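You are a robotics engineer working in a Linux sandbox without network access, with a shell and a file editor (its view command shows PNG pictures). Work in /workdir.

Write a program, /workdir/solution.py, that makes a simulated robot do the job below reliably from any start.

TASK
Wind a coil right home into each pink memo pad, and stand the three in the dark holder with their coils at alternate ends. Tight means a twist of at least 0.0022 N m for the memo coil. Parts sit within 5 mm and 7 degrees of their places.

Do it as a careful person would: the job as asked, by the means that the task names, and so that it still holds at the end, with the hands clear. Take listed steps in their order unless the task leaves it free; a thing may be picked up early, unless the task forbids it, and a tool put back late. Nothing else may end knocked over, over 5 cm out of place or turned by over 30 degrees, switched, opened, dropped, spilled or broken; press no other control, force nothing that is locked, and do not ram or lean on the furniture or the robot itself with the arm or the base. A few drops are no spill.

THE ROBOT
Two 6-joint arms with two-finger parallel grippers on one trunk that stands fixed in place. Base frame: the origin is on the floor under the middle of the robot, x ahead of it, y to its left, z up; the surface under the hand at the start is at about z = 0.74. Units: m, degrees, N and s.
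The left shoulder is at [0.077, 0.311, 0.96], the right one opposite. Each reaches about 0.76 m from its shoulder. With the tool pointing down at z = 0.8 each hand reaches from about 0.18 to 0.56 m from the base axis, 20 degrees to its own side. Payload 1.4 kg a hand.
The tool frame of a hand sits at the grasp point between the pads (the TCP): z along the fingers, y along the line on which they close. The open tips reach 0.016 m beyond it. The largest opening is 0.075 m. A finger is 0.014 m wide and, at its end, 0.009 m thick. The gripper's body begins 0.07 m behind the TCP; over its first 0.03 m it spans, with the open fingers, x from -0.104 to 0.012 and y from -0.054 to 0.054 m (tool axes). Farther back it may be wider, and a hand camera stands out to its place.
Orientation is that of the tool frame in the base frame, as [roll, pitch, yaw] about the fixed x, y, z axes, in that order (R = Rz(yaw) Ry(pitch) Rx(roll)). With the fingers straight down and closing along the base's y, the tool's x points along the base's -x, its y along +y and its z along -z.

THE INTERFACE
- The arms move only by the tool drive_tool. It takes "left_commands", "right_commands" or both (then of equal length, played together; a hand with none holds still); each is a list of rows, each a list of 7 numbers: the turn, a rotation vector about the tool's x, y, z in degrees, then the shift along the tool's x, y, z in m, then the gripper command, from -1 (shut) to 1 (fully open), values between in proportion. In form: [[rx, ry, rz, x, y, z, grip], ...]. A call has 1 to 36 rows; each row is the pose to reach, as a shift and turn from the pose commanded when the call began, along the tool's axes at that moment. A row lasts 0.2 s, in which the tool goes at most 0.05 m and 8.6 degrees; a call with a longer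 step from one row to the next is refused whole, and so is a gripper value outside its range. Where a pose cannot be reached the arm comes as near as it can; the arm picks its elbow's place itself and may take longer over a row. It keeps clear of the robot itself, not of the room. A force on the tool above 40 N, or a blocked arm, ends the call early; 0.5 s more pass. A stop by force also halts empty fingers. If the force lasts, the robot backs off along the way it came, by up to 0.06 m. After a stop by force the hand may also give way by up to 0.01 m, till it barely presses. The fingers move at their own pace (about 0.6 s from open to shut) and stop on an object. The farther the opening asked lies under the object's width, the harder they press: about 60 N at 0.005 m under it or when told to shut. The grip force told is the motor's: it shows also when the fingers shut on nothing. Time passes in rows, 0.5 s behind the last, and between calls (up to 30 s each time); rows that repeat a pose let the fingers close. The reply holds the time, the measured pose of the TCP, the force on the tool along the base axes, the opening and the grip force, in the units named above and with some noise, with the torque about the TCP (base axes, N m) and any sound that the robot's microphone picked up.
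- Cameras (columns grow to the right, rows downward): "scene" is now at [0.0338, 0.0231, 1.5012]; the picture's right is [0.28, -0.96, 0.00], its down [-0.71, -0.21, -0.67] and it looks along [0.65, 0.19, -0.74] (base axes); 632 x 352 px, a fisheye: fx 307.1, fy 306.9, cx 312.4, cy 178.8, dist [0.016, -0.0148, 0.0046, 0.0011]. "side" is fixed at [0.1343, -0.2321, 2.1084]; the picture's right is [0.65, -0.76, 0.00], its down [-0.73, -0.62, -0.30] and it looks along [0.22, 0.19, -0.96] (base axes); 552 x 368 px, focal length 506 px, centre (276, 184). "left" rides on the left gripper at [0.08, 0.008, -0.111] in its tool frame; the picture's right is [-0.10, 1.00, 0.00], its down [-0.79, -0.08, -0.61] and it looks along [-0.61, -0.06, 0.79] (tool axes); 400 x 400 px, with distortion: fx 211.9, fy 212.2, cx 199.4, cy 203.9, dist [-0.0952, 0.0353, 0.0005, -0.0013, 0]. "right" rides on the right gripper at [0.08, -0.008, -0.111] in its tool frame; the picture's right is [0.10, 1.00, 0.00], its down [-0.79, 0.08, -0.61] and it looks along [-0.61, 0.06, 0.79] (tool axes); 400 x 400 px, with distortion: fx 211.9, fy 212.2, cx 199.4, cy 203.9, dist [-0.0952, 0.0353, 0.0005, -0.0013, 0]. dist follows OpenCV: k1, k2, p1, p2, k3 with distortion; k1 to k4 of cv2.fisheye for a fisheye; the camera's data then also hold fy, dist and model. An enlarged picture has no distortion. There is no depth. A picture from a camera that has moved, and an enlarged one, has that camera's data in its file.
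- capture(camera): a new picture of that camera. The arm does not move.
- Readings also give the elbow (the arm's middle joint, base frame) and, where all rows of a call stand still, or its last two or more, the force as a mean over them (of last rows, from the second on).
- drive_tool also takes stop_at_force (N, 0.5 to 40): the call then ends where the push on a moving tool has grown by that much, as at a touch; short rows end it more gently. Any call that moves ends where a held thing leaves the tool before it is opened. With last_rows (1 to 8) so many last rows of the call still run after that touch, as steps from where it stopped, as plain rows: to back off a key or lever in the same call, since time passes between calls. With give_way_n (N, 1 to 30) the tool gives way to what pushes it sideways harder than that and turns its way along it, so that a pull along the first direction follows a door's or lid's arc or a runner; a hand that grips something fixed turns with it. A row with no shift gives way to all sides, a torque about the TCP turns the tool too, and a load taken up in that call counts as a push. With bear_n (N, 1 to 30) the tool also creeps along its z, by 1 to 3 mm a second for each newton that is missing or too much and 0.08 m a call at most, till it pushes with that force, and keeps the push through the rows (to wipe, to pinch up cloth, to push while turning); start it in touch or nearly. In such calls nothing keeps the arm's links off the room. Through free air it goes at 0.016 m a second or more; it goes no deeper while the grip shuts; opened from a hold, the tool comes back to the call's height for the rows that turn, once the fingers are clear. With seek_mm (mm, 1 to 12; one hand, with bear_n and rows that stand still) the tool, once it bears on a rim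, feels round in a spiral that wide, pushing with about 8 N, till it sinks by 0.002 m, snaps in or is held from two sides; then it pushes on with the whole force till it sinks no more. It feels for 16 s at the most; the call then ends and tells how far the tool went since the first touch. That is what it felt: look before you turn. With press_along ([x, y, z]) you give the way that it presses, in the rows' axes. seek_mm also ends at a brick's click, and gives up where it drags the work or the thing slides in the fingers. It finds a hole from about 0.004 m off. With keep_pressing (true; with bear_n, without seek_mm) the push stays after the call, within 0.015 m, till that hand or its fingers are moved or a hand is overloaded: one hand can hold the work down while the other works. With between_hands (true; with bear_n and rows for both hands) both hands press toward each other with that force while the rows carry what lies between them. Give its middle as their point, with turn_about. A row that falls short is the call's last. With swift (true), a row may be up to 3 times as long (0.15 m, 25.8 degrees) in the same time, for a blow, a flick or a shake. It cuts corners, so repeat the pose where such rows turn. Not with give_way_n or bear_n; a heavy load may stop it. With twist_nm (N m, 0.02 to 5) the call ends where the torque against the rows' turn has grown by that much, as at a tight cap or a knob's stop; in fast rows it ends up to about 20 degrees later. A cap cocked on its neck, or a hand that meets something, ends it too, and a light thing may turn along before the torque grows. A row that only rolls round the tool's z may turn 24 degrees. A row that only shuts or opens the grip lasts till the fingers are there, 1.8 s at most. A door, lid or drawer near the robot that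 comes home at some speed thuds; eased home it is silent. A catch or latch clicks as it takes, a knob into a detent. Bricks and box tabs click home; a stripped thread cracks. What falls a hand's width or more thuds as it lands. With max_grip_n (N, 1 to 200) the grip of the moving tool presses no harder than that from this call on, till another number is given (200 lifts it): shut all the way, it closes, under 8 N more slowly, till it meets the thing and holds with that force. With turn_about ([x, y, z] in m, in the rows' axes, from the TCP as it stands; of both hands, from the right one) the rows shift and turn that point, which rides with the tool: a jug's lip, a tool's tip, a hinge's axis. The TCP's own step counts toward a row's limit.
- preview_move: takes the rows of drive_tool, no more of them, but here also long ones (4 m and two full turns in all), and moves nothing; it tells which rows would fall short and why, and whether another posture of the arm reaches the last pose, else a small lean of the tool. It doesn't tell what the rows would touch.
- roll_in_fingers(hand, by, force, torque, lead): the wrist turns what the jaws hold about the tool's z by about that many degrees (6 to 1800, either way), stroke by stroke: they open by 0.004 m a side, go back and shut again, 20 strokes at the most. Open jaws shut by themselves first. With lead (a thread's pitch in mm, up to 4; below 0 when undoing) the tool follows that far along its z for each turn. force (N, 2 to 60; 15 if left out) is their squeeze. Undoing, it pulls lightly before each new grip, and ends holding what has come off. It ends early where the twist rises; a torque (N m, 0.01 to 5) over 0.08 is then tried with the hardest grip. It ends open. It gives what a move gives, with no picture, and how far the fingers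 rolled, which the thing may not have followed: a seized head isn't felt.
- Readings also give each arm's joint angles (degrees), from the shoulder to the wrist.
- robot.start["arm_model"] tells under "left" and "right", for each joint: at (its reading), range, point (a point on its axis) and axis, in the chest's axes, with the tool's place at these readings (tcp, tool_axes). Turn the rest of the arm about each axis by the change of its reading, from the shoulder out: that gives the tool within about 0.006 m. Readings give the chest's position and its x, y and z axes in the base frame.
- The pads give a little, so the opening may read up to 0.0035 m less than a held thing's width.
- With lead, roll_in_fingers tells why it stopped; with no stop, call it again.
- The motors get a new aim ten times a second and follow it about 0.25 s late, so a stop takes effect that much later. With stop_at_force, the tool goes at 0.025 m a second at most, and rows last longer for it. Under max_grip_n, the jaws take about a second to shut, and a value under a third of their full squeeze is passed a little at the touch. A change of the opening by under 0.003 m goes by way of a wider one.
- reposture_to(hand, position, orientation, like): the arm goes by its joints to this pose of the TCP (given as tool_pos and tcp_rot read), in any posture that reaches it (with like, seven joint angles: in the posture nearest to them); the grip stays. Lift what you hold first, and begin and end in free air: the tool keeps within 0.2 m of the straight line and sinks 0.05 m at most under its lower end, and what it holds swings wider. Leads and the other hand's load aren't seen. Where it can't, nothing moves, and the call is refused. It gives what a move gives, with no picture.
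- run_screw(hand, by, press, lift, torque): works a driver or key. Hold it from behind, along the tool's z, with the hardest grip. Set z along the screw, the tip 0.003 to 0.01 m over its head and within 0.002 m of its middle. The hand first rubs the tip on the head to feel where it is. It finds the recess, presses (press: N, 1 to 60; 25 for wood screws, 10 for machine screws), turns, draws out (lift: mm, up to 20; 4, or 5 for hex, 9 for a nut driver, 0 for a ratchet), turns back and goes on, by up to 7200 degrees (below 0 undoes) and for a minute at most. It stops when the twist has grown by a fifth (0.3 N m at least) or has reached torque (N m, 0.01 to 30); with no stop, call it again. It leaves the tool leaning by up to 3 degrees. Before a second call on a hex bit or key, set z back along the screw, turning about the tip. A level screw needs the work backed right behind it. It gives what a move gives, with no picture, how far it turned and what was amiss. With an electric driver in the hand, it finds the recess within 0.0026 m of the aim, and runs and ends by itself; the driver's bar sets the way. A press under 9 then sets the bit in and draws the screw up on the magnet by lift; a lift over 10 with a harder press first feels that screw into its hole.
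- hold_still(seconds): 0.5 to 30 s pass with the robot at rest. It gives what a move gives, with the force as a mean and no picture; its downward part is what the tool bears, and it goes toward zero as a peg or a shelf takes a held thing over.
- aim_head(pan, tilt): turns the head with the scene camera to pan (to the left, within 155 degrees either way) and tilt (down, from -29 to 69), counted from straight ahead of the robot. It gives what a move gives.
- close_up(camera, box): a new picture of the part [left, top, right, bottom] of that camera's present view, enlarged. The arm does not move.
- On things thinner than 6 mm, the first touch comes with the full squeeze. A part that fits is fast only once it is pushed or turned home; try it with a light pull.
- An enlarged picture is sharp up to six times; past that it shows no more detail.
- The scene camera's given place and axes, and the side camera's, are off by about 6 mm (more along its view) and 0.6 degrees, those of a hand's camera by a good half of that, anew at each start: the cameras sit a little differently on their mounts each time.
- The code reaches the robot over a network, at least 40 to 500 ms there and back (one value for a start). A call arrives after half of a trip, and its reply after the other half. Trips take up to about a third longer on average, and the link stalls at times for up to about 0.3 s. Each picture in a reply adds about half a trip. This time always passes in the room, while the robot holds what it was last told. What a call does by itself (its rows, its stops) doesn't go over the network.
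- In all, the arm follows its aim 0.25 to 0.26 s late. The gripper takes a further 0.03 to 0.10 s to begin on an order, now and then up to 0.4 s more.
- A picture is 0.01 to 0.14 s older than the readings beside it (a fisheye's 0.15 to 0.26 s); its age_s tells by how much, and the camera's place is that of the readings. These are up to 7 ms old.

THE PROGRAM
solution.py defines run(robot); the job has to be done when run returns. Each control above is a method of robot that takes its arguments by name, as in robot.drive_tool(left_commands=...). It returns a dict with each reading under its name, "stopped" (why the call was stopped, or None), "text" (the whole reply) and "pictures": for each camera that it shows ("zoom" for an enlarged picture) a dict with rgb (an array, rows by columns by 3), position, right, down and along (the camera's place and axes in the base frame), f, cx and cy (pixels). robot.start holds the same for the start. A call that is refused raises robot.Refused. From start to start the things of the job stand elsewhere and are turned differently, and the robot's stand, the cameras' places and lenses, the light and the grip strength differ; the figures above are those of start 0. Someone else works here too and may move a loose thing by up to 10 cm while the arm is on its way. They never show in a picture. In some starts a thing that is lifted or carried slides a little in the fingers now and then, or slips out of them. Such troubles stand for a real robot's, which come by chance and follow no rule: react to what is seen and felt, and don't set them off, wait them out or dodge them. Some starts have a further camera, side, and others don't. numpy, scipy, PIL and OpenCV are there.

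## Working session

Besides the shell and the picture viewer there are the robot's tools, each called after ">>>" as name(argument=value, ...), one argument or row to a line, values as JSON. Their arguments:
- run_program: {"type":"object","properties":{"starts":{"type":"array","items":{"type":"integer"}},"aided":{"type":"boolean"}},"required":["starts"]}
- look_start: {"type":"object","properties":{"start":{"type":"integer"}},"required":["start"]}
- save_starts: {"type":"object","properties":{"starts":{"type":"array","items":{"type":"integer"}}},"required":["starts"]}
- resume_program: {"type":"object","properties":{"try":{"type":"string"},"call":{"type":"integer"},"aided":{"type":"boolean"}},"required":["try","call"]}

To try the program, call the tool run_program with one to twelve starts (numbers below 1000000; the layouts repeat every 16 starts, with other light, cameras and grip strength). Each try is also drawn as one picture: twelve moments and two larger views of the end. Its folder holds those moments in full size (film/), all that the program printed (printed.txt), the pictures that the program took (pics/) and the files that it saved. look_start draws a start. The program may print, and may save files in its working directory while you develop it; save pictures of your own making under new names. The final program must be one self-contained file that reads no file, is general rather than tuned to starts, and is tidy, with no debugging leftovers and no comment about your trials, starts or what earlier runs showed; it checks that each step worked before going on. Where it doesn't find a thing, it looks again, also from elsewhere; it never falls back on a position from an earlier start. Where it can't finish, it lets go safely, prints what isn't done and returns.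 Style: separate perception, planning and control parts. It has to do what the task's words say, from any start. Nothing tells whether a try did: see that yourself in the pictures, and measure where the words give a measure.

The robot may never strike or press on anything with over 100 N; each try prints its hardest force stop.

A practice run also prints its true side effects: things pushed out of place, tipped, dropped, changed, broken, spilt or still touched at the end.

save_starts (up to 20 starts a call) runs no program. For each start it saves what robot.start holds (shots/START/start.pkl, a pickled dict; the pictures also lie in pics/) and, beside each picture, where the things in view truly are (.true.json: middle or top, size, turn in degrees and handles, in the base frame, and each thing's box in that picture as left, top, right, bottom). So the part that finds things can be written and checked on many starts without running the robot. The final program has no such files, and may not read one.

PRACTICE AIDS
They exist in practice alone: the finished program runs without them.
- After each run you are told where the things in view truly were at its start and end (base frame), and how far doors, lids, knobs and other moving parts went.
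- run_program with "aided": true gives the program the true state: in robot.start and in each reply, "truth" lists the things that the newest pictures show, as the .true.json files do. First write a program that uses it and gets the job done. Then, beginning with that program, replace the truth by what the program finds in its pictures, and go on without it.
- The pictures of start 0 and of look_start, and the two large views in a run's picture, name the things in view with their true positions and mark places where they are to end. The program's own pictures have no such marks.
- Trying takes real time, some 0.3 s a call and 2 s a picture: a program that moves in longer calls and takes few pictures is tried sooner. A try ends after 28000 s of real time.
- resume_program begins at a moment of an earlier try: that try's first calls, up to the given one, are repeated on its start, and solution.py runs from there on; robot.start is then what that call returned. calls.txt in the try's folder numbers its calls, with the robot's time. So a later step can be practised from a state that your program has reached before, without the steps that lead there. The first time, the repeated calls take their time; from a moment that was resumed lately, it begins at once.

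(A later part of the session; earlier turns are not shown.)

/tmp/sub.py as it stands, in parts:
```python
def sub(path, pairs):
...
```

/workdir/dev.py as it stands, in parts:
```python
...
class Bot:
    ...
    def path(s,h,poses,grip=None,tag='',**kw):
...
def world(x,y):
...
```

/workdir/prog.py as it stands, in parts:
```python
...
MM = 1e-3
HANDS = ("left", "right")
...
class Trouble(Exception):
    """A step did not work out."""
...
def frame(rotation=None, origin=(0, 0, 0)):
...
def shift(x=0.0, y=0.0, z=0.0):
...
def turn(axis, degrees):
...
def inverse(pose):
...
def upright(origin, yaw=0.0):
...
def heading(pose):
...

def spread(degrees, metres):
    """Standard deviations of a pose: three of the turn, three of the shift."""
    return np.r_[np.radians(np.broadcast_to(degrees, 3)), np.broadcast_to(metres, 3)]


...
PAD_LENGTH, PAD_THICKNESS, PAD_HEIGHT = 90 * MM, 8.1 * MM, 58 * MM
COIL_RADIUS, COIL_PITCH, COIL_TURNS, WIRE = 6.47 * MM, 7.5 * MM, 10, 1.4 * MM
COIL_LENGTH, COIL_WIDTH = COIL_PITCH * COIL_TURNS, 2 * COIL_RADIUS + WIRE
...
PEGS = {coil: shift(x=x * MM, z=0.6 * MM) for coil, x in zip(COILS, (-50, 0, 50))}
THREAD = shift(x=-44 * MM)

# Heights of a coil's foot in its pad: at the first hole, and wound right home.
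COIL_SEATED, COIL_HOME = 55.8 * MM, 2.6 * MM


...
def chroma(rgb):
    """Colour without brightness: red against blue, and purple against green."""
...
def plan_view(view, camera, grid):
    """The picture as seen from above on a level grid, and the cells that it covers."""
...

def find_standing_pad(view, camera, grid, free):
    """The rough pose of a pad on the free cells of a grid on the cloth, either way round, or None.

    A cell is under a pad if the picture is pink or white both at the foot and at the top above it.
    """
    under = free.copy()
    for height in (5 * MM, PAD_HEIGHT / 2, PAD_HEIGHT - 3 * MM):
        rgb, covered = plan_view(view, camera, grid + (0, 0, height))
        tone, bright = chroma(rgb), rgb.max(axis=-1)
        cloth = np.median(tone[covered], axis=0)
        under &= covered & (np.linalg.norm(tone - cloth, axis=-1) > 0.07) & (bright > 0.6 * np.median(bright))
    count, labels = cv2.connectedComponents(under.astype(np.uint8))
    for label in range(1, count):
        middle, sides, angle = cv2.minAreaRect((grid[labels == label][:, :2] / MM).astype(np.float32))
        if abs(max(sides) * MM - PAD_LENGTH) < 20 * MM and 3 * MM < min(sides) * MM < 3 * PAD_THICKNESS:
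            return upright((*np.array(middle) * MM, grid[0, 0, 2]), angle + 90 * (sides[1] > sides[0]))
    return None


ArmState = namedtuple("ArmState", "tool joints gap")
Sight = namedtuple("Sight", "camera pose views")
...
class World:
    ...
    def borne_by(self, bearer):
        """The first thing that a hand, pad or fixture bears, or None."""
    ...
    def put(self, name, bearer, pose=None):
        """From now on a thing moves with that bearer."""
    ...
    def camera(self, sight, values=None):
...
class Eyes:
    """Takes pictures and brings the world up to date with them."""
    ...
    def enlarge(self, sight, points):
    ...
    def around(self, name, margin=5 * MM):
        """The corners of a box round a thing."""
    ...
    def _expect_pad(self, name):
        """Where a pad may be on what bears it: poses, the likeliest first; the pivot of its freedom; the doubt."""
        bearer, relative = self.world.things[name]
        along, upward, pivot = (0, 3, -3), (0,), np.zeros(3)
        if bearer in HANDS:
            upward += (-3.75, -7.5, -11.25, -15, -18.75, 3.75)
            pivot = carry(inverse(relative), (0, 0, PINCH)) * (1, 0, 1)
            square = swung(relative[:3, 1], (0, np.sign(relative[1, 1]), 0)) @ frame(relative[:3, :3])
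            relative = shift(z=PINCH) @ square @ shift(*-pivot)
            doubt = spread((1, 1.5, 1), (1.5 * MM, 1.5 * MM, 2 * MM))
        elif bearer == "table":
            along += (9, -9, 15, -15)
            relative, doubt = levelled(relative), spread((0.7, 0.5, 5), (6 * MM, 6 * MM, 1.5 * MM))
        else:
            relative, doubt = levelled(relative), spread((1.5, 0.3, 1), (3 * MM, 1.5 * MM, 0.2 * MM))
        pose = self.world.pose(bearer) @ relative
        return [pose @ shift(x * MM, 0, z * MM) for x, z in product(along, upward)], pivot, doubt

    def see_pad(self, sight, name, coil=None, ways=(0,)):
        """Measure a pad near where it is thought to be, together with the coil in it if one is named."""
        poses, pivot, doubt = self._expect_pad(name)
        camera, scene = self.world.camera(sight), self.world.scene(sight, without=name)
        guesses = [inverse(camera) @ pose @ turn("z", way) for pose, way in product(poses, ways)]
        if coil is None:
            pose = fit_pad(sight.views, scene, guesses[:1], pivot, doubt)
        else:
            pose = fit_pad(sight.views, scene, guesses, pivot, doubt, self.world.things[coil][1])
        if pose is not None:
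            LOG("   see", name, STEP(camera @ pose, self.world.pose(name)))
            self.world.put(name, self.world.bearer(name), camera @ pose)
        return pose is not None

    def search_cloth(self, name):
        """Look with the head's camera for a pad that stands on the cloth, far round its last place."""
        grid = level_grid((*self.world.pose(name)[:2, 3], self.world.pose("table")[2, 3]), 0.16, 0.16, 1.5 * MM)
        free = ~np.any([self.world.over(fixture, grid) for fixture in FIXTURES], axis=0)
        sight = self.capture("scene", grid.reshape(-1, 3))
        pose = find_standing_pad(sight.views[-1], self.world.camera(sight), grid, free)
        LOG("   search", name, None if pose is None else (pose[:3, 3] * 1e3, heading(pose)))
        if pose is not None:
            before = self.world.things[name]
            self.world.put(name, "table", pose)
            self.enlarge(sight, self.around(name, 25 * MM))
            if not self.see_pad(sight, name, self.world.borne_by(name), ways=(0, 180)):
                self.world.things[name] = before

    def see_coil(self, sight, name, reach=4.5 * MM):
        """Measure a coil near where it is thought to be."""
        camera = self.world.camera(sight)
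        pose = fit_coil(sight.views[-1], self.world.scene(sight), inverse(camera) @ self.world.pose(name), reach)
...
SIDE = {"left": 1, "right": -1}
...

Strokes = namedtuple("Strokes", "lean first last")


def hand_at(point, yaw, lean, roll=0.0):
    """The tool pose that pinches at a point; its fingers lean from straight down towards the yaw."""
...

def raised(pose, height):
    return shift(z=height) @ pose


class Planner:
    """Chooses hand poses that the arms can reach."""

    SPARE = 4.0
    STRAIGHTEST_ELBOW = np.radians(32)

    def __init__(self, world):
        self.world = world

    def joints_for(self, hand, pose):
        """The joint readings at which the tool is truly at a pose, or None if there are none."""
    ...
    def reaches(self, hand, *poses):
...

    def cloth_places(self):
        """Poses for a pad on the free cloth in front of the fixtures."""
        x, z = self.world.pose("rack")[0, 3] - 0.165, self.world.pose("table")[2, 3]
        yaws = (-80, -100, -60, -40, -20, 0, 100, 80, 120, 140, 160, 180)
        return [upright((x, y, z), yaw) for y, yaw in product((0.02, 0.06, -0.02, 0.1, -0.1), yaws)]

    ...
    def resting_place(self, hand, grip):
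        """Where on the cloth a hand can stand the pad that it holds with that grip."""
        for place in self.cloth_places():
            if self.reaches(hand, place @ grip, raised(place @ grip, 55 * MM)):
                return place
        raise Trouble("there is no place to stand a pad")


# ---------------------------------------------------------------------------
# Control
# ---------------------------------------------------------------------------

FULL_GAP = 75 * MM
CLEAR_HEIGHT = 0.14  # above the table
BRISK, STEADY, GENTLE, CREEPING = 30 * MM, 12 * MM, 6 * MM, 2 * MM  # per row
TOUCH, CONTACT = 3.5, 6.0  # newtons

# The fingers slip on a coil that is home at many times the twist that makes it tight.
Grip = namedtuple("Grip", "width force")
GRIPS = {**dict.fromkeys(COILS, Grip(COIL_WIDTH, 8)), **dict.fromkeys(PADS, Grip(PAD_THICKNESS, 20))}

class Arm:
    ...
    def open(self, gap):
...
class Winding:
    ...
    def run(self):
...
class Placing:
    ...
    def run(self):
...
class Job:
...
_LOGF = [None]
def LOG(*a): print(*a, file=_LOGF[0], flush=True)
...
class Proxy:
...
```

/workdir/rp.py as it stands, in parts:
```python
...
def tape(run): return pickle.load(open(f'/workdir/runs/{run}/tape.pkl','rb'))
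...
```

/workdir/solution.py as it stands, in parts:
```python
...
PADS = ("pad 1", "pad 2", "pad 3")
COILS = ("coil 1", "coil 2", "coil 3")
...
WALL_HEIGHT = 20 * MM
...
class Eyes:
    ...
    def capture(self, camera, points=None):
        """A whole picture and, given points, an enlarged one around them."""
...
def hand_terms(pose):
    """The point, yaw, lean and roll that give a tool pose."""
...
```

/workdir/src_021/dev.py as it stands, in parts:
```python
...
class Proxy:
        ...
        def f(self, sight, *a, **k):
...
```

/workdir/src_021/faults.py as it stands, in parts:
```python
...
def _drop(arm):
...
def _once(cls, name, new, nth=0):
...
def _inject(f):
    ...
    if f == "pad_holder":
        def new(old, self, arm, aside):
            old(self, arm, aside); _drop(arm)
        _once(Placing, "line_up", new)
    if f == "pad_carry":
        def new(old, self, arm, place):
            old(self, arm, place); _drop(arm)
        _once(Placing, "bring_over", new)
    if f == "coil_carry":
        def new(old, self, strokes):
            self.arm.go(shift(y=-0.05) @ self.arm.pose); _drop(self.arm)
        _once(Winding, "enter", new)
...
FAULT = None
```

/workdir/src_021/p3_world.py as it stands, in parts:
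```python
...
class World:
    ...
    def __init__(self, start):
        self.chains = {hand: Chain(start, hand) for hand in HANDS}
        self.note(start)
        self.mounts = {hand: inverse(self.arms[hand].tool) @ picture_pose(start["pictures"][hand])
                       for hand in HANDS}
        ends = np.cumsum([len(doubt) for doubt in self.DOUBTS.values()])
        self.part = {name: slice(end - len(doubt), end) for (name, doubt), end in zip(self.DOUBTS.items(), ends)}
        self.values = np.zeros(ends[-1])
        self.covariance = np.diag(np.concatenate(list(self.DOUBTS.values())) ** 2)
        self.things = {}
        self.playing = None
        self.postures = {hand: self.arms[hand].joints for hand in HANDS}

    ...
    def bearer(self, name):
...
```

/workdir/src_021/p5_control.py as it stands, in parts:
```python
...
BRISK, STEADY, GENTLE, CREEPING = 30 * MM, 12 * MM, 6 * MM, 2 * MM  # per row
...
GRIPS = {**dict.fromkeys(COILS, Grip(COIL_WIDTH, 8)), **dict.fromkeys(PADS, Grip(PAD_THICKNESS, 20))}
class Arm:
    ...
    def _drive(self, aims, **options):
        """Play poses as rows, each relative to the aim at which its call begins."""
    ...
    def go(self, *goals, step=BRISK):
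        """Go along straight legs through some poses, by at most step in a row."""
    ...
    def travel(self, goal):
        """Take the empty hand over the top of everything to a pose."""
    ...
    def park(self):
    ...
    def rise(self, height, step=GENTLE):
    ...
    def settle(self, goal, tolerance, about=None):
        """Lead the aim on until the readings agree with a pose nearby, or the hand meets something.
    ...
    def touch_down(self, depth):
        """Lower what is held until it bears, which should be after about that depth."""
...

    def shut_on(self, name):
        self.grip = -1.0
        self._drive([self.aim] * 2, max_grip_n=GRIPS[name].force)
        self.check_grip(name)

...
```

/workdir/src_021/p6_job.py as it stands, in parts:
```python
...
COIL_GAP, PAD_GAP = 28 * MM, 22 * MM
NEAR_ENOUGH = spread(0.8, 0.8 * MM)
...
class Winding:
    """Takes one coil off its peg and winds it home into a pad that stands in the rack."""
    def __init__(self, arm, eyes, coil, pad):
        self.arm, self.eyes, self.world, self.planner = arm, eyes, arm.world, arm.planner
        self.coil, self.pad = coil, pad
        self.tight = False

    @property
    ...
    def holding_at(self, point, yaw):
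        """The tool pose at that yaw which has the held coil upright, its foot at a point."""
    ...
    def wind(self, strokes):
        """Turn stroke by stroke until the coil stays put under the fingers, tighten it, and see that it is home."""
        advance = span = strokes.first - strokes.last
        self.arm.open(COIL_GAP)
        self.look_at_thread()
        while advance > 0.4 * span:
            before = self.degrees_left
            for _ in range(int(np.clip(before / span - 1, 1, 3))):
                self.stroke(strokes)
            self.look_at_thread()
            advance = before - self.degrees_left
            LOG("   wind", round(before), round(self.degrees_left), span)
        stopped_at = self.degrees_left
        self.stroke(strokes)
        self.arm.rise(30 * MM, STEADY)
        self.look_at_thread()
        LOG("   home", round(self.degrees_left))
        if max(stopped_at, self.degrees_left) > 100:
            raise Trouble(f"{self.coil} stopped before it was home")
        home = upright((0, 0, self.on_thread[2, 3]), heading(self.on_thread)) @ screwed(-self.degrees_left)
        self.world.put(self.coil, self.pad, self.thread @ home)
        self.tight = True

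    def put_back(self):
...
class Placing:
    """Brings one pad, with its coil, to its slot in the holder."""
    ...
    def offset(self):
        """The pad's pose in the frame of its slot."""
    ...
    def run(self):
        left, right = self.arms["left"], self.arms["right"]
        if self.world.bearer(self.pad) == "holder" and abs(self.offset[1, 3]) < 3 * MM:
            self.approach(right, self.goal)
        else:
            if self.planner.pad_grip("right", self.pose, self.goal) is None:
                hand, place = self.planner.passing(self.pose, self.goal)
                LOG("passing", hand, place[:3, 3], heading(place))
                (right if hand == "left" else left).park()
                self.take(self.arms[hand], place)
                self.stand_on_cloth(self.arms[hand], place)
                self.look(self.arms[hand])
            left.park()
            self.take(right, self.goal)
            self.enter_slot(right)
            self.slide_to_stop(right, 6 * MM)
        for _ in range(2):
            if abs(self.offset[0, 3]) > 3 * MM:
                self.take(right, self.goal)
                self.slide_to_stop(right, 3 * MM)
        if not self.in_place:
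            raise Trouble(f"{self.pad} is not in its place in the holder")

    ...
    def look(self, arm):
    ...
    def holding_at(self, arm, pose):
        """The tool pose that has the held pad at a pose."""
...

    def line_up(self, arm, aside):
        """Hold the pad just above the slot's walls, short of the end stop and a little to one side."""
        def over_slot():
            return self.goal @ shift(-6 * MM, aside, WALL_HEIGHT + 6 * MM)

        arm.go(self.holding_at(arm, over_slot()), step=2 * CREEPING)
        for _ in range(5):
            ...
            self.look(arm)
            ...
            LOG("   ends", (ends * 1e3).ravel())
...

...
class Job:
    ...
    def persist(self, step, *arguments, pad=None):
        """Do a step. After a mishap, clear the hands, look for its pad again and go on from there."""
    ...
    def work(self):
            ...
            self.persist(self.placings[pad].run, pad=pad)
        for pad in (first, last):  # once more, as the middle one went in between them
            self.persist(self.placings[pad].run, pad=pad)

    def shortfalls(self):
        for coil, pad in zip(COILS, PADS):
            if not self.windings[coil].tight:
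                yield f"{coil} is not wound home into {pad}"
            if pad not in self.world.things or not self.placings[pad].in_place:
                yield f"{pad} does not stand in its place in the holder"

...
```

View /tmp/m1.png

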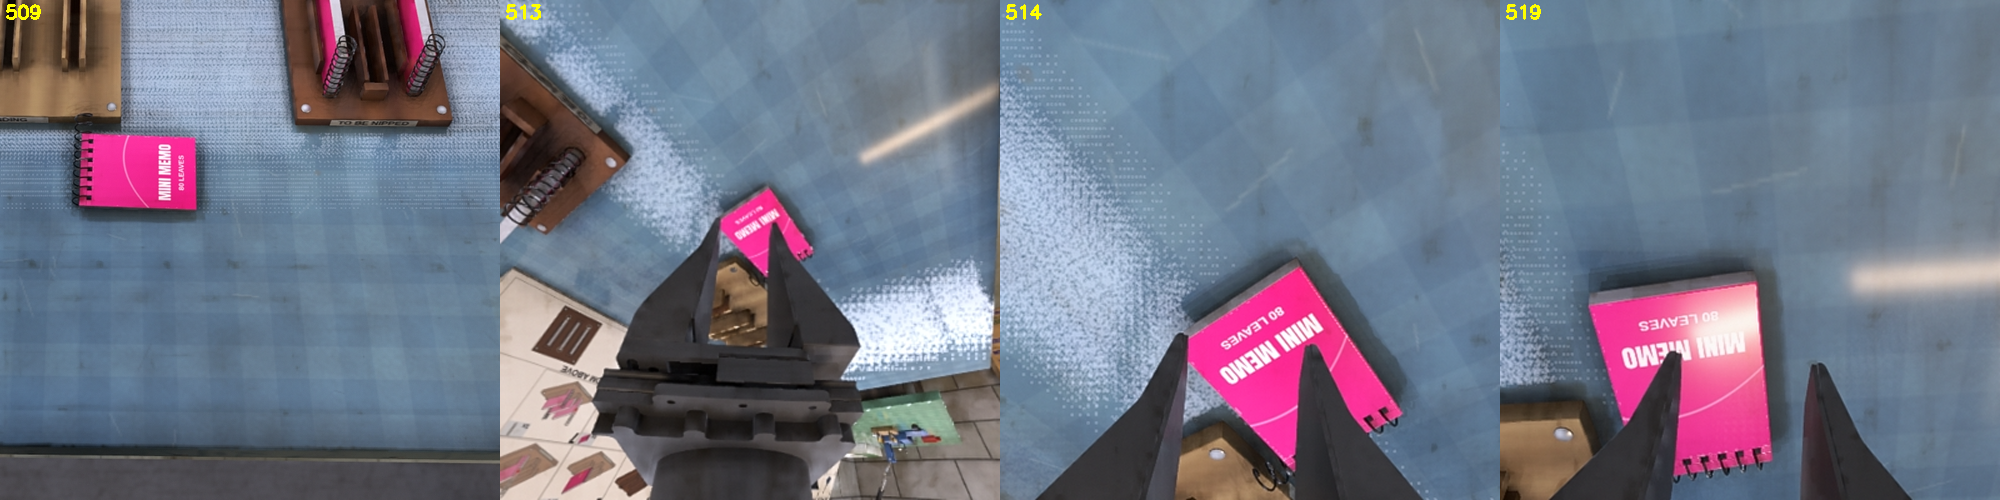

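```bash
cd /workdir && cat /tmp/sub.py && python3 - <<'EOF'
import sys; sys.path.insert(0,'/tmp')
from sub import sub
sub('src/p1_geometry.py', [
('''def spread(degrees, metres):''', '''def stands(pose):
    return pose[2, 2] > 0.7


def spread(degrees, metres):'''),
('''THREAD = shift(x=-44 * MM)
''', '''THREAD = shift(x=-44 * MM)

# The half turns that leave a pad's outline as it is; the first two also leave it standing.
PAD_FLIPS = [np.eye(4)] + [shift(z=PAD_HEIGHT / 2) @ turn(axis, 180) @ shift(z=-PAD_HEIGHT / 2) for axis in "zxy"]
'''),
])
s = open('src/p3_world.py').read()
a = s.index('def find_standing_pad'); b = s.index('ArmState = namedtuple')
s = s[:a] + '''def oblongs(grid, cells, width):
    """The upright poses of those patches of cells that have about that width and a pad's length."""
    count, labels = cv2.connectedComponents(cells.astype(np.uint8))
    for label in range(1, count):
        middle, sides, angle = cv2.minAreaRect((grid[labels == label][:, :2] / MM).astype(np.float32))
        if abs(max(sides) * MM - PAD_LENGTH) < 20 * MM and abs(min(sides) * MM - width) < 11 * MM:
            yield upright((*np.array(middle) * MM, grid[0, 0, 2]), angle + 90 * (sides[1] > sides[0]))


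def find_loose_pads(view, camera, grid, free):
    """Rough poses, either way round, of pads that lie on a grid on the cloth or stand on its free cells.

    A cell is under a standing pad if the picture is pink or white at every height above it.
    """
    rgb, covered = plan_view(view, camera, grid + (0, 0, PAD_THICKNESS))
    for pose in oblongs(grid, covered & (chroma(rgb)[..., 1] > 0.1), PAD_HEIGHT):
        yield pose @ shift(y=PAD_HEIGHT / 2, z=COIL_RADIUS) @ turn("x", 90)
    under = free.copy()
    for height in (5 * MM, PAD_HEIGHT / 2, PAD_HEIGHT - 3 * MM):
        rgb, covered = plan_view(view, camera, grid + (0, 0, height))
        tone, bright = chroma(rgb), rgb.max(axis=-1)
        cloth = np.median(tone[covered], axis=0)
        under &= covered & (np.linalg.norm(tone - cloth, axis=-1) > 0.07) & (bright > 0.6 * np.median(bright))
    yield from oblongs(grid, under, PAD_THICKNESS + 6 * MM)


''' + s[b:]
open('src/p3_world.py','w').write(s)
sub('src/p3_world.py', [
('''        elif bearer == "table":
            along += (9, -9, 15, -15)
''', '''        elif not stands(relative):
            pivot = np.array([0, 0, PAD_HEIGHT / 2])
            doubt = spread((5, 4, 3), (5 * MM, 2.5 * MM, 5 * MM))
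        elif bearer == "table":
            along += (9, -9, 15, -15)
'''),
('''    def see_pad(self, sight, name, coil=None, ways=(0,)):''', '''    def see_pad(self, sight, name, coil=None, ways=1):'''),
('''        guesses = [inverse(camera) @ pose @ turn("z", way) for pose, way in product(poses, ways)]''',
 '''        guesses = [inverse(camera) @ pose @ flip for pose, flip in product(poses, PAD_FLIPS[:ways])]'''),
('''        """Look with the head's camera for a pad that stands on the cloth, far round its last place."""''',
 '''        """Look with the head's camera for a pad on the cloth, far round its last place."""'''),
('''        pose = find_standing_pad(sight.views[-1], self.world.camera(sight), grid, free)
        LOG("   search", name, None if pose is None else (pose[:3, 3] * 1e3, heading(pose)))
        if pose is not None:
            before = self.world.things[name]
            self.world.put(name, "table", pose)
            self.enlarge(sight, self.around(name, 25 * MM))
            if not self.see_pad(sight, name, self.world.borne_by(name), ways=(0, 180)):
                self.world.things[name] = before
''', '''        before = self.world.things[name]
        for pose in find_loose_pads(sight.views[-1], self.world.camera(sight), grid, free):
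            LOG("   search", name, pose[:3, 3] * 1e3, heading(pose), stands(pose))
            self.world.put(name, "table", pose)
            self.enlarge(sight, self.around(name, 25 * MM))
            if self.see_pad(sight, name, self.world.borne_by(name), ways=2 if stands(pose) else 4):
                return
        self.world.things[name] = before
'''),
])
sub('src/p4_planning.py', [
('''def raised(pose, height):
    return shift(z=height) @ pose
''', '''def raised(pose, height):
    return shift(z=height) @ pose


def tipped(place, face, degrees):
    """A pad's pose when it is tipped from a standing place about its foot; face (1 or -1) is the side that goes up."""
    return place @ shift(z=COIL_RADIUS) @ turn("x", face * degrees)


def coil_end_grip(face, yaw, lean):
    """A grip with the very fingertips on the free end of a lying pad's coil, in the pad's frame."""
    end = THREAD @ shift(z=COIL_HOME + COIL_LENGTH - 7 * MM)
    return end @ turn("x", -90 * face) @ hand_at((0, 0, 0), yaw - 90 * face, lean) @ shift(z=-3 * MM)
'''),
('''Strokes = namedtuple("Strokes", "lean first last")
''', '''Strokes = namedtuple("Strokes", "lean first last")
Tipping = namedtuple("Tipping", "hand face place drag_grip tip_grip")
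'''),
('''    def cloth_places(self):
        """Poses for a pad on the free cloth in front of the fixtures."""
        x, z = self.world.pose("rack")[0, 3] - 0.165, self.world.pose("table")[2, 3]
        yaws = (-80, -100, -60, -40, -20, 0, 100, 80, 120, 140, 160, 180)
''', '''    def cloth_places(self, yaws=(-80, -100, -60, -40, -20, 0, 100, 80, 120, 140, 160, 180)):
        """Poses for a pad on the free cloth in front of the fixtures."""
        x, z = self.world.pose("rack")[0, 3] - 0.165, self.world.pose("table")[2, 3]
'''),
('''        raise Trouble("there is no place to stand a pad")
''', '''        raise Trouble("there is no place to stand a pad")

    def tipping(self, pad):
        """How to draw a lying pad to a place where the hand has room to tip it up, working along the fixtures' front."""
        face = np.sign(pad[2, 1])
        tip_grip = coil_end_grip(face, 0, -30)
        for lean, hand, yaw in product((10, 25), HANDS, (0, 180)):
            drag_grip = coil_end_grip(face, yaw, lean)
            for place in self.cloth_places(90 * (face - SIDE[hand]) + np.array([0, 10, -10])):
                lying = tipped(place, face, 90)
                grips = [pad @ drag_grip, lying @ drag_grip, lying @ tip_grip, place @ tip_grip]
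                if self.reaches(hand, *grips, *(raised(grip, 45 * MM) for grip in grips)):
                    return Tipping(hand, face, place, drag_grip, tip_grip)
        raise Trouble("a fallen pad is out of reach")
'''),
])
EOF
cat > tl1.py <<'EOF'
import sys, prog, rp, numpy as np
from prog import *
prog._LOGF[0]=open('/dev/null','w')
t=rp.tape('021_start36')
p=Proxy(None,t,509); j=Job(p)
orig=Eyes.enlarge
def enl(self,sight,points):
    if len(p._out)>509: return
    orig(self,sight,points)
Eyes.enlarge=enl
os_=Eyes.search_cloth
class Stop(BaseException): pass
def sc(self,name):
    prog._LOGF[0]=sys.stdout
    os_(self,name); print(self.world.pose(name)@shift(z=0.029)); print(j.planner.tipping(self.world.pose(name))[:3]); raise Stop()
Eyes.search_cloth=sc
try: j.run()
except Stop: pass
EOF
./dv.sh; cp final_v1.py solution.py; time python3 tl1.py
```

```text
def sub(path, pairs):
    s = open(path).read()
    for a, b in pairs:
        assert s.count(a) == 1, (path, a, s.count(a))
        s = s.replace(a, b)
    open(path, "w").write(s)
Trying again: the right arm was stopped: stopped in row 10 (right hand): the held thing left the tool; the commanded pose is now the measured one
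      #508 capture {'camera': 'scene'}
      #509 close_up {'camera': 'scene', 'box': [286, 176, 421, 310]}
        truth  pad [0.515, -0.254, 0.781] y0.0 t0 f0.752;  pad [0.396, -0.027, 0.75] y-91.0 t81 f0.74;  pad [0.513, -0.186, 0.781] y0.0 t0 f0.752; coil [0.471, -0.254, 0.792] y-70.0 t0 f0.754; coil [0.408, 0.016, 0.753] y-113.0 t81 f0.738; coil [0.469, -0.186, 0.792] y-70.0 t0 f0.754
   search pad 2 [359.17 -29.34 747.37] 87.27368927001953 False
      fit [78  0  0] [104   0  59] deg [-9.6   0.99  1.24] mm [-0.42 -1.45 -2.05]
      fit [79  0 41] [105   0  55] deg [  1.54  14.34 179.35] mm [-0.49 -2.   -1.88]
      fit [78  0  0] [104   0  43] deg [170.37   1.84  -1.47] mm [ 0.48  8.19 55.16]
      fit [28  0 43] [86  0 84] deg [   9.82 -178.99   12.24] mm [ 0.11  9.42 55.56]
      fit [78  0  0] [104   0  59] deg [-9.61  0.99  1.25] mm [-0.42 -1.5  -2.02]
      fit [78  0 40] [105   0  55] deg [  1.53  14.3  179.42] mm [-0.48 -1.88 -1.92]
      fit [78  0  0] [104   0  43] deg [170.35   1.87  -1.49] mm [ 0.48  8.19 55.16]
      fit [30  0 42] [86  0 80] deg [  10.34 -178.85   11.79] mm [ 0.19  9.88 55.26]
      fit [78  0  0] [104   0  59] deg [-9.6   0.99  1.24] mm [-0.42 -1.45 -2.04]
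      fit [78  0 44] [105   0  56] deg [  1.53  14.39 179.29] mm [-0.5  -2.   -1.89]
      fit [79  0  0] [104   0  43] deg [170.36   1.87  -1.49] mm [ 0.47  8.16 55.18]
      fit [31  0 40] [86  0 80] deg [  10.7  -178.6    12.78] mm [ 0.14 10.07 55.31]
   see pad 2 deg [179.16  -6.99  14.39] mm [-1.91 -0.41 -2.  ]
[[-0.03  0.16  0.99  0.39]
 [-1.   -0.01 -0.03 -0.03]
 [ 0.   -0.99  0.16  0.75]
 [ 0.    0.    0.    1.  ]]
('right', np.float64(-1.0), array([[ 1.  ,  0.  ,  0.  ,  0.34],
       [ 0.  ,  1.  ,  0.  , -0.1 ],
       [ 0.  ,  0.  ,  1.  ,  0.74],
       [ 0.  ,  0.  ,  0.  ,  1.  ]]))
real	2m21.296s
user	2m20.399s
sys	0m1.144s
```

```bash
cd /workdir && python3 - <<'EOF'
import sys; sys.path.insert(0,'/tmp')
from sub import sub
sub('src/p5_control.py', [
('''    def shut_on(self, name):
        self.grip = -1.0
        self._drive([self.aim] * 2, max_grip_n=GRIPS[name].force)
''', '''    def shut_on(self, name, force=None):
        self.grip = -1.0
        self._drive([self.aim] * 2, max_grip_n=force or GRIPS[name].force)
'''),
])
sub('src/p6_job.py', [
('''    def line_up(self, arm, aside):''', '''    def move_by_coil(self, arm, grip, poses):
        """Take a lying pad by the end of its coil, lead it just above the cloth through some poses and set it down."""
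        arm.open(COIL_GAP)
        arm.travel(raised(self.pose @ grip, 45 * MM))
        self.look(arm)
        goal = self.pose @ grip
        arm.go(raised(goal, 20 * MM), goal, step=GENTLE)
        arm.settle(goal, NEAR_ENOUGH)
        arm.shut_on(self.world.borne_by(self.pad), GRIPS[self.pad].force)
        arm.go(*(raised(pose @ grip, 10 * MM) for pose in (self.pose, *poses)), step=GENTLE)
        arm.settle(raised(poses[-1] @ grip, 10 * MM), NEAR_ENOUGH)
        arm.touch_down(6 * MM)
        self.world.put(self.pad, "table", poses[-1])
        arm.open(COIL_GAP)
        arm.rise(45 * MM)
        self.look(arm)

    def stand_up(self):
        """Draw the fallen pad to where there is room, and tip it up on its foot."""
        hand, face, place, drag_grip, tip_grip = self.planner.tipping(self.pose)
        LOG("tipping", hand, face, place[:3, 3], heading(place), hand_terms(self.pose @ drag_grip))
        self.move_by_coil(self.arms[hand], drag_grip, [tipped(place, face, 90)])
        self.move_by_coil(self.arms[hand], tip_grip, [tipped(place, face, angle) for angle in (70, 50, 25)] + [place])
        self.arms[hand].park()

    def line_up(self, arm, aside):'''),
])
EOF
./dv.sh 021_start36 509; cat >> solution.py <<'EOF'
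_r = Placing.run
def _prun(self):
    if not stands(self.pose):
        self.stand_up()
        p = self.arms["left"].robot
        p.capture(camera="scene"); p.close_up(camera="scene", box=[260,180,400,320])
        raise SystemError("stop")
    _r(self)
Placing.run = _prun
EOF
tail -12 solution.py
```

```text
        _pk.dump(p._out, open("tape.pkl", "wb")); _pk.dump(snaps, open("snaps.pkl", "wb")); print("real %.0f s" % (_time.time() - t0))
RESUME = None
RESUME = ('021_start36', 509)
_r = Placing.run
def _prun(self):
    if not stands(self.pose):
        self.stand_up()
        p = self.arms["left"].robot
        p.capture(camera="scene"); p.close_up(camera="scene", box=[260,180,400,320])
        raise SystemError("stop")
    _r(self)
Placing.run = _prun
```

>>> resume_program(
  try="021_start36",
  call=509,
  aided=true,
)

```text
start 36: the program ran to its end; ended at 1389 s after 72 calls; force stops 0; side effects: none; picture: runs/023_start36/film.png
truly, at the start (base frame, m): punched memo pad middle [0.515, 0.025, 0.781], turned 0.0 degrees; punched memo pad middle [0.515, 0.08, 0.781], turned 0.0 degrees; punched memo pad middle [0.515, 0.135, 0.781], turned 0.0 degrees; memo coil middle [0.475, 0.25, 0.79], turned -90.0 degrees; memo coil middle [0.525, 0.25, 0.79], turned -90.0 degrees; memo coil middle [0.575, 0.25, 0.79], turned -90.0 degrees
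truly, at the end (base frame, m): punched memo pad middle [0.515, -0.254, 0.781], turned 0.0 degrees; punched memo pad middle [0.516, -0.22, 0.781], turned -180.0 degrees; punched memo pad middle [0.513, -0.186, 0.781], turned 0.0 degrees; memo coil middle [0.471, -0.254, 0.792], turned -70.0 degrees; memo coil middle [0.56, -0.22, 0.792], turned 110.0 degrees; memo coil middle [0.469, -0.185, 0.792], turned -75.0 degrees
Trying again: the right arm was stopped: stopped in row 10 (right hand): the held thing left the tool; the commanded pose is now the measured one
Trying again: pad 2 was not found
Done: three bound pads stand in the holder.
real 295 s
```

```bash
cd /workdir && awk '/#509 close_up/{f=1} f' runs/023_start36/log.txt | grep -v "      fit" | sed -e 's/ pad \[0.515, -0.254, 0.781\] y0.0 t0 f0.752;//; s/ pad \[0.513, -0.186, 0.781\] y0.0 t0 f0.752;//; s/coil \[0.471, -0.254, 0.792\] y-70.0 t0 f0.754;//; s/; coil \[0.469, -0.186.*//' | cut -c1-200 | head -75
```

```text
      #509 close_up {'camera': 'scene', 'box': [286, 176, 421, 310]}
        truth   pad [0.396, -0.027, 0.75] y-91.0 t81 f0.74;   coil [0.408, 0.016, 0.753] y-113.0 t81 f0.738
   search pad 2 [359.17 -29.34 747.37] 87.27368927001953 False
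      #510 close_up {'camera': 'scene', 'box': [293, 195, 355, 256]}
        truth   pad [0.363, -0.011, 0.769] y-106.0 t0 f0.74;   coil [0.375, 0.031, 0.78] y-176.0 t0 f0.742; coil [0.469, -0.185, 0.792] y-75.0 t0 f0.754
      drive left 4 deg [-0.17 -0.16  0.11] mm [-0.32  1.18 -0.53] [-0.74 -0.36 -0.32] 0.022 
take pad 2 right [  0.     0.     0.04 180.    10.     0.  ]
      drive right 2 deg [-0.02 -0.07 -0.16] mm [-3.28 -2.58  1.9 ] [-0.33 -0.01 -0.16] 0.028 
      drive right 17 deg [-0.31  0.06 -0.16] mm [-1.47 -2.76 -0.22] [-1.  -0.5 -1.1] 0.028 
      #514 capture {'camera': 'right'}
      #515 close_up {'camera': 'right', 'box': [114, 67, 279, 232]}
        truth   pad [0.363, -0.011, 0.769] y-106.0 t0 f0.74;   coil [0.375, 0.031, 0.78] y-176.0 t0 f0.742; coil [0.469, -0.185, 0.792] y-75.0 t0 f0.754
   observe right 148 178 deg [-0.05 -0.24 -0.1 ] mm [ 0.9 -0.2  0.1]
      #516 capture {'camera': 'right'}
      #517 close_up {'camera': 'right', 'box': [115, 66, 281, 231]}
        truth   pad [0.363, -0.011, 0.769] y-106.0 t0 f0.74;   coil [0.375, 0.031, 0.78] y-176.0 t0 f0.742; coil [0.469, -0.185, 0.792] y-75.0 t0 f0.754
   observe right 150 178 deg [-0.02 -0.1  -0.04] mm [ 0.36 -0.15 -0.08]
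      drive right 6 deg [-0.36 -0.04 -0.26] mm [-0.47  0.22 -0.94] [-0.2 -0.4  0. ] 0.028 
      #519 capture {'camera': 'right'}
      #520 close_up {'camera': 'right', 'box': [122, 71, 271, 220]}
        truth   pad [0.363, -0.011, 0.769] y-106.0 t0 f0.74;   coil [0.375, 0.031, 0.78] y-176.0 t0 f0.742; coil [0.469, -0.185, 0.792] y-75.0 t0 f0.754
   observe right 137 162 deg [ 0.01 -0.1  -0.01] mm [ 0.21 -0.06 -0.02]
      drive right 10 deg [-0.33  0.09  0.33] mm [-1.78  0.43 -1.36] [-0.2 -0.5 -0.1] 0.028 
      #522 capture {'camera': 'right'}
      #523 close_up {'camera': 'right', 'box': [118, 67, 272, 221]}
        truth   pad [0.363, -0.011, 0.769] y-106.0 t0 f0.74;   coil [0.375, 0.031, 0.78] y-176.0 t0 f0.742; coil [0.469, -0.185, 0.792] y-75.0 t0 f0.754
   observe right 279 324 deg [0.04 0.05 0.15] mm [-0.92  1.01  0.17]
      drive right 13 deg [-0.17 -0.03 -0.22] mm [-0.43 -0.5  -0.1 ] [-0.5 -0.4 -0.3] 0.028 
      #525 capture {'camera': 'right'}
      #526 close_up {'camera': 'right', 'box': [123, 81, 257, 215]}
        truth   pad [0.363, -0.011, 0.769] y-106.0 t0 f0.74;   coil [0.375, 0.031, 0.78] y-176.0 t0 f0.742; coil [0.469, -0.185, 0.792] y-75.0 t0 f0.754
   observe right 133 165 deg [-0.03 -0.06  0.39] mm [0.22 0.62 0.44]
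      drive right 8 deg [-0.    0.22 -0.07] mm [-1.6  -0.47 -1.02] [-0.3 -1.  -0.4] 0.028 
      drive left 4 deg [-0.18 -0.16  0.11] mm [-0.21  1.35 -0.72] [ 0.01 -0.16  0.05] 0.022 
      drive right 18 deg [-0.35 -0.4   0.44] mm [1.22 1.29 0.34] [-0.84  0.1  -0.57] 0.028 
      #530 capture {'camera': 'scene'}
      #531 close_up {'camera': 'scene', 'box': [286, 176, 421, 310]}
        truth   pad [0.363, -0.011, 0.769] y-106.0 t0 f0.74;   coil [0.375, 0.031, 0.78] y-176.0 t0 f0.742; coil [0.469, -0.185, 0.792] y-75.0 t0 f0.754
   search pad 2 [351.87 -16.19 740.93] 72.97947692871092 True
      #532 close_up {'camera': 'scene', 'box': [285, 200, 353, 268]}
        truth   pad [0.363, -0.011, 0.769] y-106.0 t0 f0.74;   coil [0.375, 0.031, 0.78] y-176.0 t0 f0.742; coil [0.469, -0.185, 0.792] y-75.0 t0 f0.754
   see pad 2 deg [  -0.09   -0.07 -179.64] mm [ 1.25  2.12 -1.21]
      drive left 4 deg [-0.18 -0.16  0.01] mm [-0.31  1.25 -0.62] [-0.06 -0.26 -0.47] 0.022 
take pad 2 right [  0.     0.     0.04 180.    10.     0.  ]
      drive right 2 deg [-0.35 -0.4   0.34] mm [1.02 0.99 0.44] [-0.33  0.4   0.06] 0.028 
      drive right 20 deg [-0.05  0.03 -0.13] mm [ 0.9  -0.66  2.3 ] [-0.1  0.2  1.3] 0.028 
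      #536 capture {'camera': 'right'}
      #537 close_up {'camera': 'right', 'box': [114, 62, 280, 228]}
        truth   pad [0.363, -0.011, 0.769] y-106.0 t0 f0.74;   coil [0.375, 0.031, 0.78] y-176.0 t0 f0.742; coil [0.469, -0.185, 0.792] y-75.0 t0 f0.754
   observe right 156 173 deg [-0.12  0.04 -0.13] mm [-0.43 -0.4   0.05]
   see pad 2 deg [ 0.12  0.18 -0.15] mm [-0.95  0.29  0.98]
      drive right 11 deg [-0.28 -0.12 -0.03] mm [-1.18 -1.41  1.35] [-1.3 -0.1  0.3] 0.028 
      drive right 2 deg [-0.28 -0.12 -0.03] mm [-0.91 -0.4   0.79] [-1.2 -0.2  0.2] 0.028 
      drive right 2 deg [-0.25 -0.03 -0.  ] mm [-0.81 -0.2   0.39] [ 0.06 -0.04  0.74] 0.0088 
      drive right 10 deg [-0. -0.  0.] mm [-1.08 -0.9  -2.32] [ 0.1 -0.2 -0.8] 0.0087 
      drive right 13 deg [-0.37 -0.    0.09] mm [-2.91  0.1  -0.41] [ 1.2  1.2 -0.6] 0.0087 
      #543 capture {'camera': 'right'}
      #544 close_up {'camera': 'right', 'box': [93, 82, 299, 288]}
        truth   pad [0.376, -0.221, 0.82] y-180.0 t0 f0.791;   coil [0.42, -0.22, 0.832] y110.0 t0 f0.794; coil [0.469, -0.185, 0.792] y-75.0 t0 f0.754
   observe right 228 274 deg [ 0.38  0.01 -0.11] mm [-0.16  0.15  0.43]
   see pad 2 deg [-0.24 -0.34 -0.24] mm [ 2.08 -0.32  0.33]
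      drive right 14 deg [-0.08  0.01 -0.38] mm [ 0.69  0.63 -1.43] [-1.7 -0.1 -0.3] 0.008 
      #546 capture {'camera': 'right'}
      #547 close_up {'camera': 'right', 'box': [94, 86, 299, 290]}
        truth   pad [0.52, -0.217, 0.818] y-180.0 t0 f0.789;   coil [0.564, -0.217, 0.829] y110.0 t0 f0.791; coil [0.469, -0.185, 0.792] y-75.0 t0 f0.754
   observe right 219 333 deg [0.06 0.18 0.09] mm [-0.77  1.55 -0.23]
   see pad 2 deg [0.1  0.06 0.39] mm [-0.44  0.23  0.31]
   centre_on right [-0.16]
      drive right 4 deg [-0.08  0.15  0.09] mm [-0.82  1.08 -1.98] [-1.8 -0.7 -0.4] 0.008 
      drive right 2 deg [-0.08  0.15 -0.01] mm [-1.68  0.9  -2.58] [ 1.5 -0.3 -0.8] 0.008 
      drive right 2 deg [-0.08  0.05  0.09] mm [-1.57  1.33 -1.91] [-1.2  0.1 -0.5] 0.008 
      drive right 2 deg [-0.08  0.05 -0.01] mm [-1.67  0.8  -1.6 ] [-0.4  1.  -1.1] 0.008 
      drive right 2 deg [-0.08  0.05 -0.01] mm [-1.67  0.55 -1.61] [-1.7 -0.3  0.2] 0.008 
      drive right 2 deg [-0.08  0.15 -0.01] mm [-1.87  0.39 -1.02] [ 0.3 -0.2 -0.4] 0.008 
      drive right 2 deg [-0.08 -0.05 -0.01] mm [-0.92  0.69  0.84] [-1.   0.2  0.1] 0.008 
```

```bash
cd /workdir && python3 - <<'EOF'
import sys; sys.path.insert(0,'/tmp')
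from sub import sub
sub('src/p6_job.py', [
('''        left, right = self.arms["left"], self.arms["right"]
        if self.world.bearer(self.pad) == "holder" and abs(self.offset[1, 3]) < 3 * MM:''',
'''        left, right = self.arms["left"], self.arms["right"]
        if not stands(self.pose):
            self.stand_up()
        if self.world.bearer(self.pad) == "holder" and abs(self.offset[1, 3]) < 3 * MM:'''),
('''        hand, face, place, drag_grip, tip_grip = self.planner.tipping(self.pose)
''', '''        hand, face, place, drag_grip, tip_grip = self.planner.tipping(self.pose)
        self.world.tight.discard(self.world.borne_by(self.pad))
'''),
('''        self.coil, self.pad = coil, pad
        self.tight = False
''', '''        self.coil, self.pad = coil, pad
'''),
('''        self.tight = True
''', '''        self.world.tight.add(self.coil)
'''),
('''        for pad in (first, last):  # once more''', '''        for coil, pad in zip(COILS, PADS):
            if coil not in self.world.tight:
                self.persist(Winding(right, self.eyes, coil, pad).run)
        for pad in (first, last):  # once more'''),
('''            if not self.windings[coil].tight:''', '''            if coil not in self.world.tight:'''),
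])
sub('src/p3_world.py', [('''        self.things = {}
''', '''        self.things = {}
        self.tight = set()
''')])
sub('src/faults.py', [
('''    if f == "coil_carry":''', '''    if f.startswith("tip"):
        _, nth, part, roll, yaw = f.split()
        def new(old, self, arm, place):
            front, _, level = self.world.pose("rack")[:3, 3] + (-0.14, 0, WALL_HEIGHT + 18 * MM)
            legs = [upright((min(pose[0, 3], front), pose[1, 3], level), heading(pose)) for pose in (self.pose, place)]
            arm.rise(level - self.pose[2, 3])
            a, b = (hand_terms(self.holding_at(arm, p)) for p in legs)
            t = a + float(part) * (b - a)
            arm.go(self.holding_at(arm, legs[0]), hand_at(t[:3], t[3] + float(yaw), t[4], t[5] + float(roll)), step=20 * MM)
            _drop(arm)
        _once(Placing, "bring_over", new, int(nth))
    if f == "coil_carry":'''),
])
EOF
grep -n "^take\|^passing" runs/021_start36/log.txt | head; ./build.sh solution.py src/dev.py src/faults.py; cat >> solution.py <<'EOF'
RESUME = ('021_start36', 501); FAULT = "tip 3 0.3 20 0"
EOF
```

```text
752:take pad 1 right [ 0.    0.    0.04 -0.   25.    0.  ]
906:passing left [0.34 0.02 0.74] -59.99999999999999
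908:take pad 3 left [ 0.    0.    0.04 -0.   10.    0.  ]
975:take pad 3 right [ 0.    0.    0.04 -0.   10.    0.  ]
1248:passing left [0.34 0.02 0.74] -80.0
1250:take pad 2 left [ 0.    0.    0.04 -0.   10.    0.  ]
1317:take pad 2 right [  0.     0.     0.04 180.    10.     0.  ]
1346:take pad 2 right [  0.     0.     0.04 180.    10.     0.  ]
1415:take pad 2 right [  0.     0.     0.04 180.    10.     0.  ]
1484:take pad 2 right [  0.     0.     0.04 180.    10.     0.  ]
```

```bash
cd /workdir && sed -i 's/FAULT = "tip 3 0.3 20 0"/FAULT = "tip 4 0.3 20 0"/' solution.py && tail -1 solution.py
```

```text
RESUME = ('021_start36', 501); FAULT = "tip 4 0.3 20 0"
```

>>> resume_program(
  try="021_start36",
  call=501,
  aided=true,
)

```text
start 36: the program ran to its end; ended at 1567 s after 172 calls; force stops 0; side effects: none; picture: runs/024_start36/film.png
truly, at the start (base frame, m): punched memo pad middle [0.515, 0.025, 0.781], turned 0.0 degrees; punched memo pad middle [0.515, 0.08, 0.781], turned 0.0 degrees; punched memo pad middle [0.515, 0.135, 0.781], turned 0.0 degrees; memo coil middle [0.475, 0.25, 0.79], turned -90.0 degrees; memo coil middle [0.525, 0.25, 0.79], turned -90.0 degrees; memo coil middle [0.575, 0.25, 0.79], turned -90.0 degrees
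truly, at the end (base frame, m): punched memo pad middle [0.515, -0.254, 0.781], turned 0.0 degrees; punched memo pad middle [0.524, -0.22, 0.781], turned 179.0 degrees; punched memo pad middle [0.513, -0.186, 0.781], turned 0.0 degrees; memo coil middle [0.471, -0.254, 0.792], turned -70.0 degrees; memo coil middle [0.568, -0.221, 0.792], turned 109.0 degrees; memo coil middle [0.469, -0.185, 0.792], turned -75.0 degrees
FAULT tip 4 0.3 20 0
Trying again: the right arm was stopped: stopped in row 9 (right hand): the held thing left the tool; the commanded pose is now the measured one
Trying again: coil 2 is not between the fingers
Not done: pad 2 does not stand in its place in the holder
real 353 s
```

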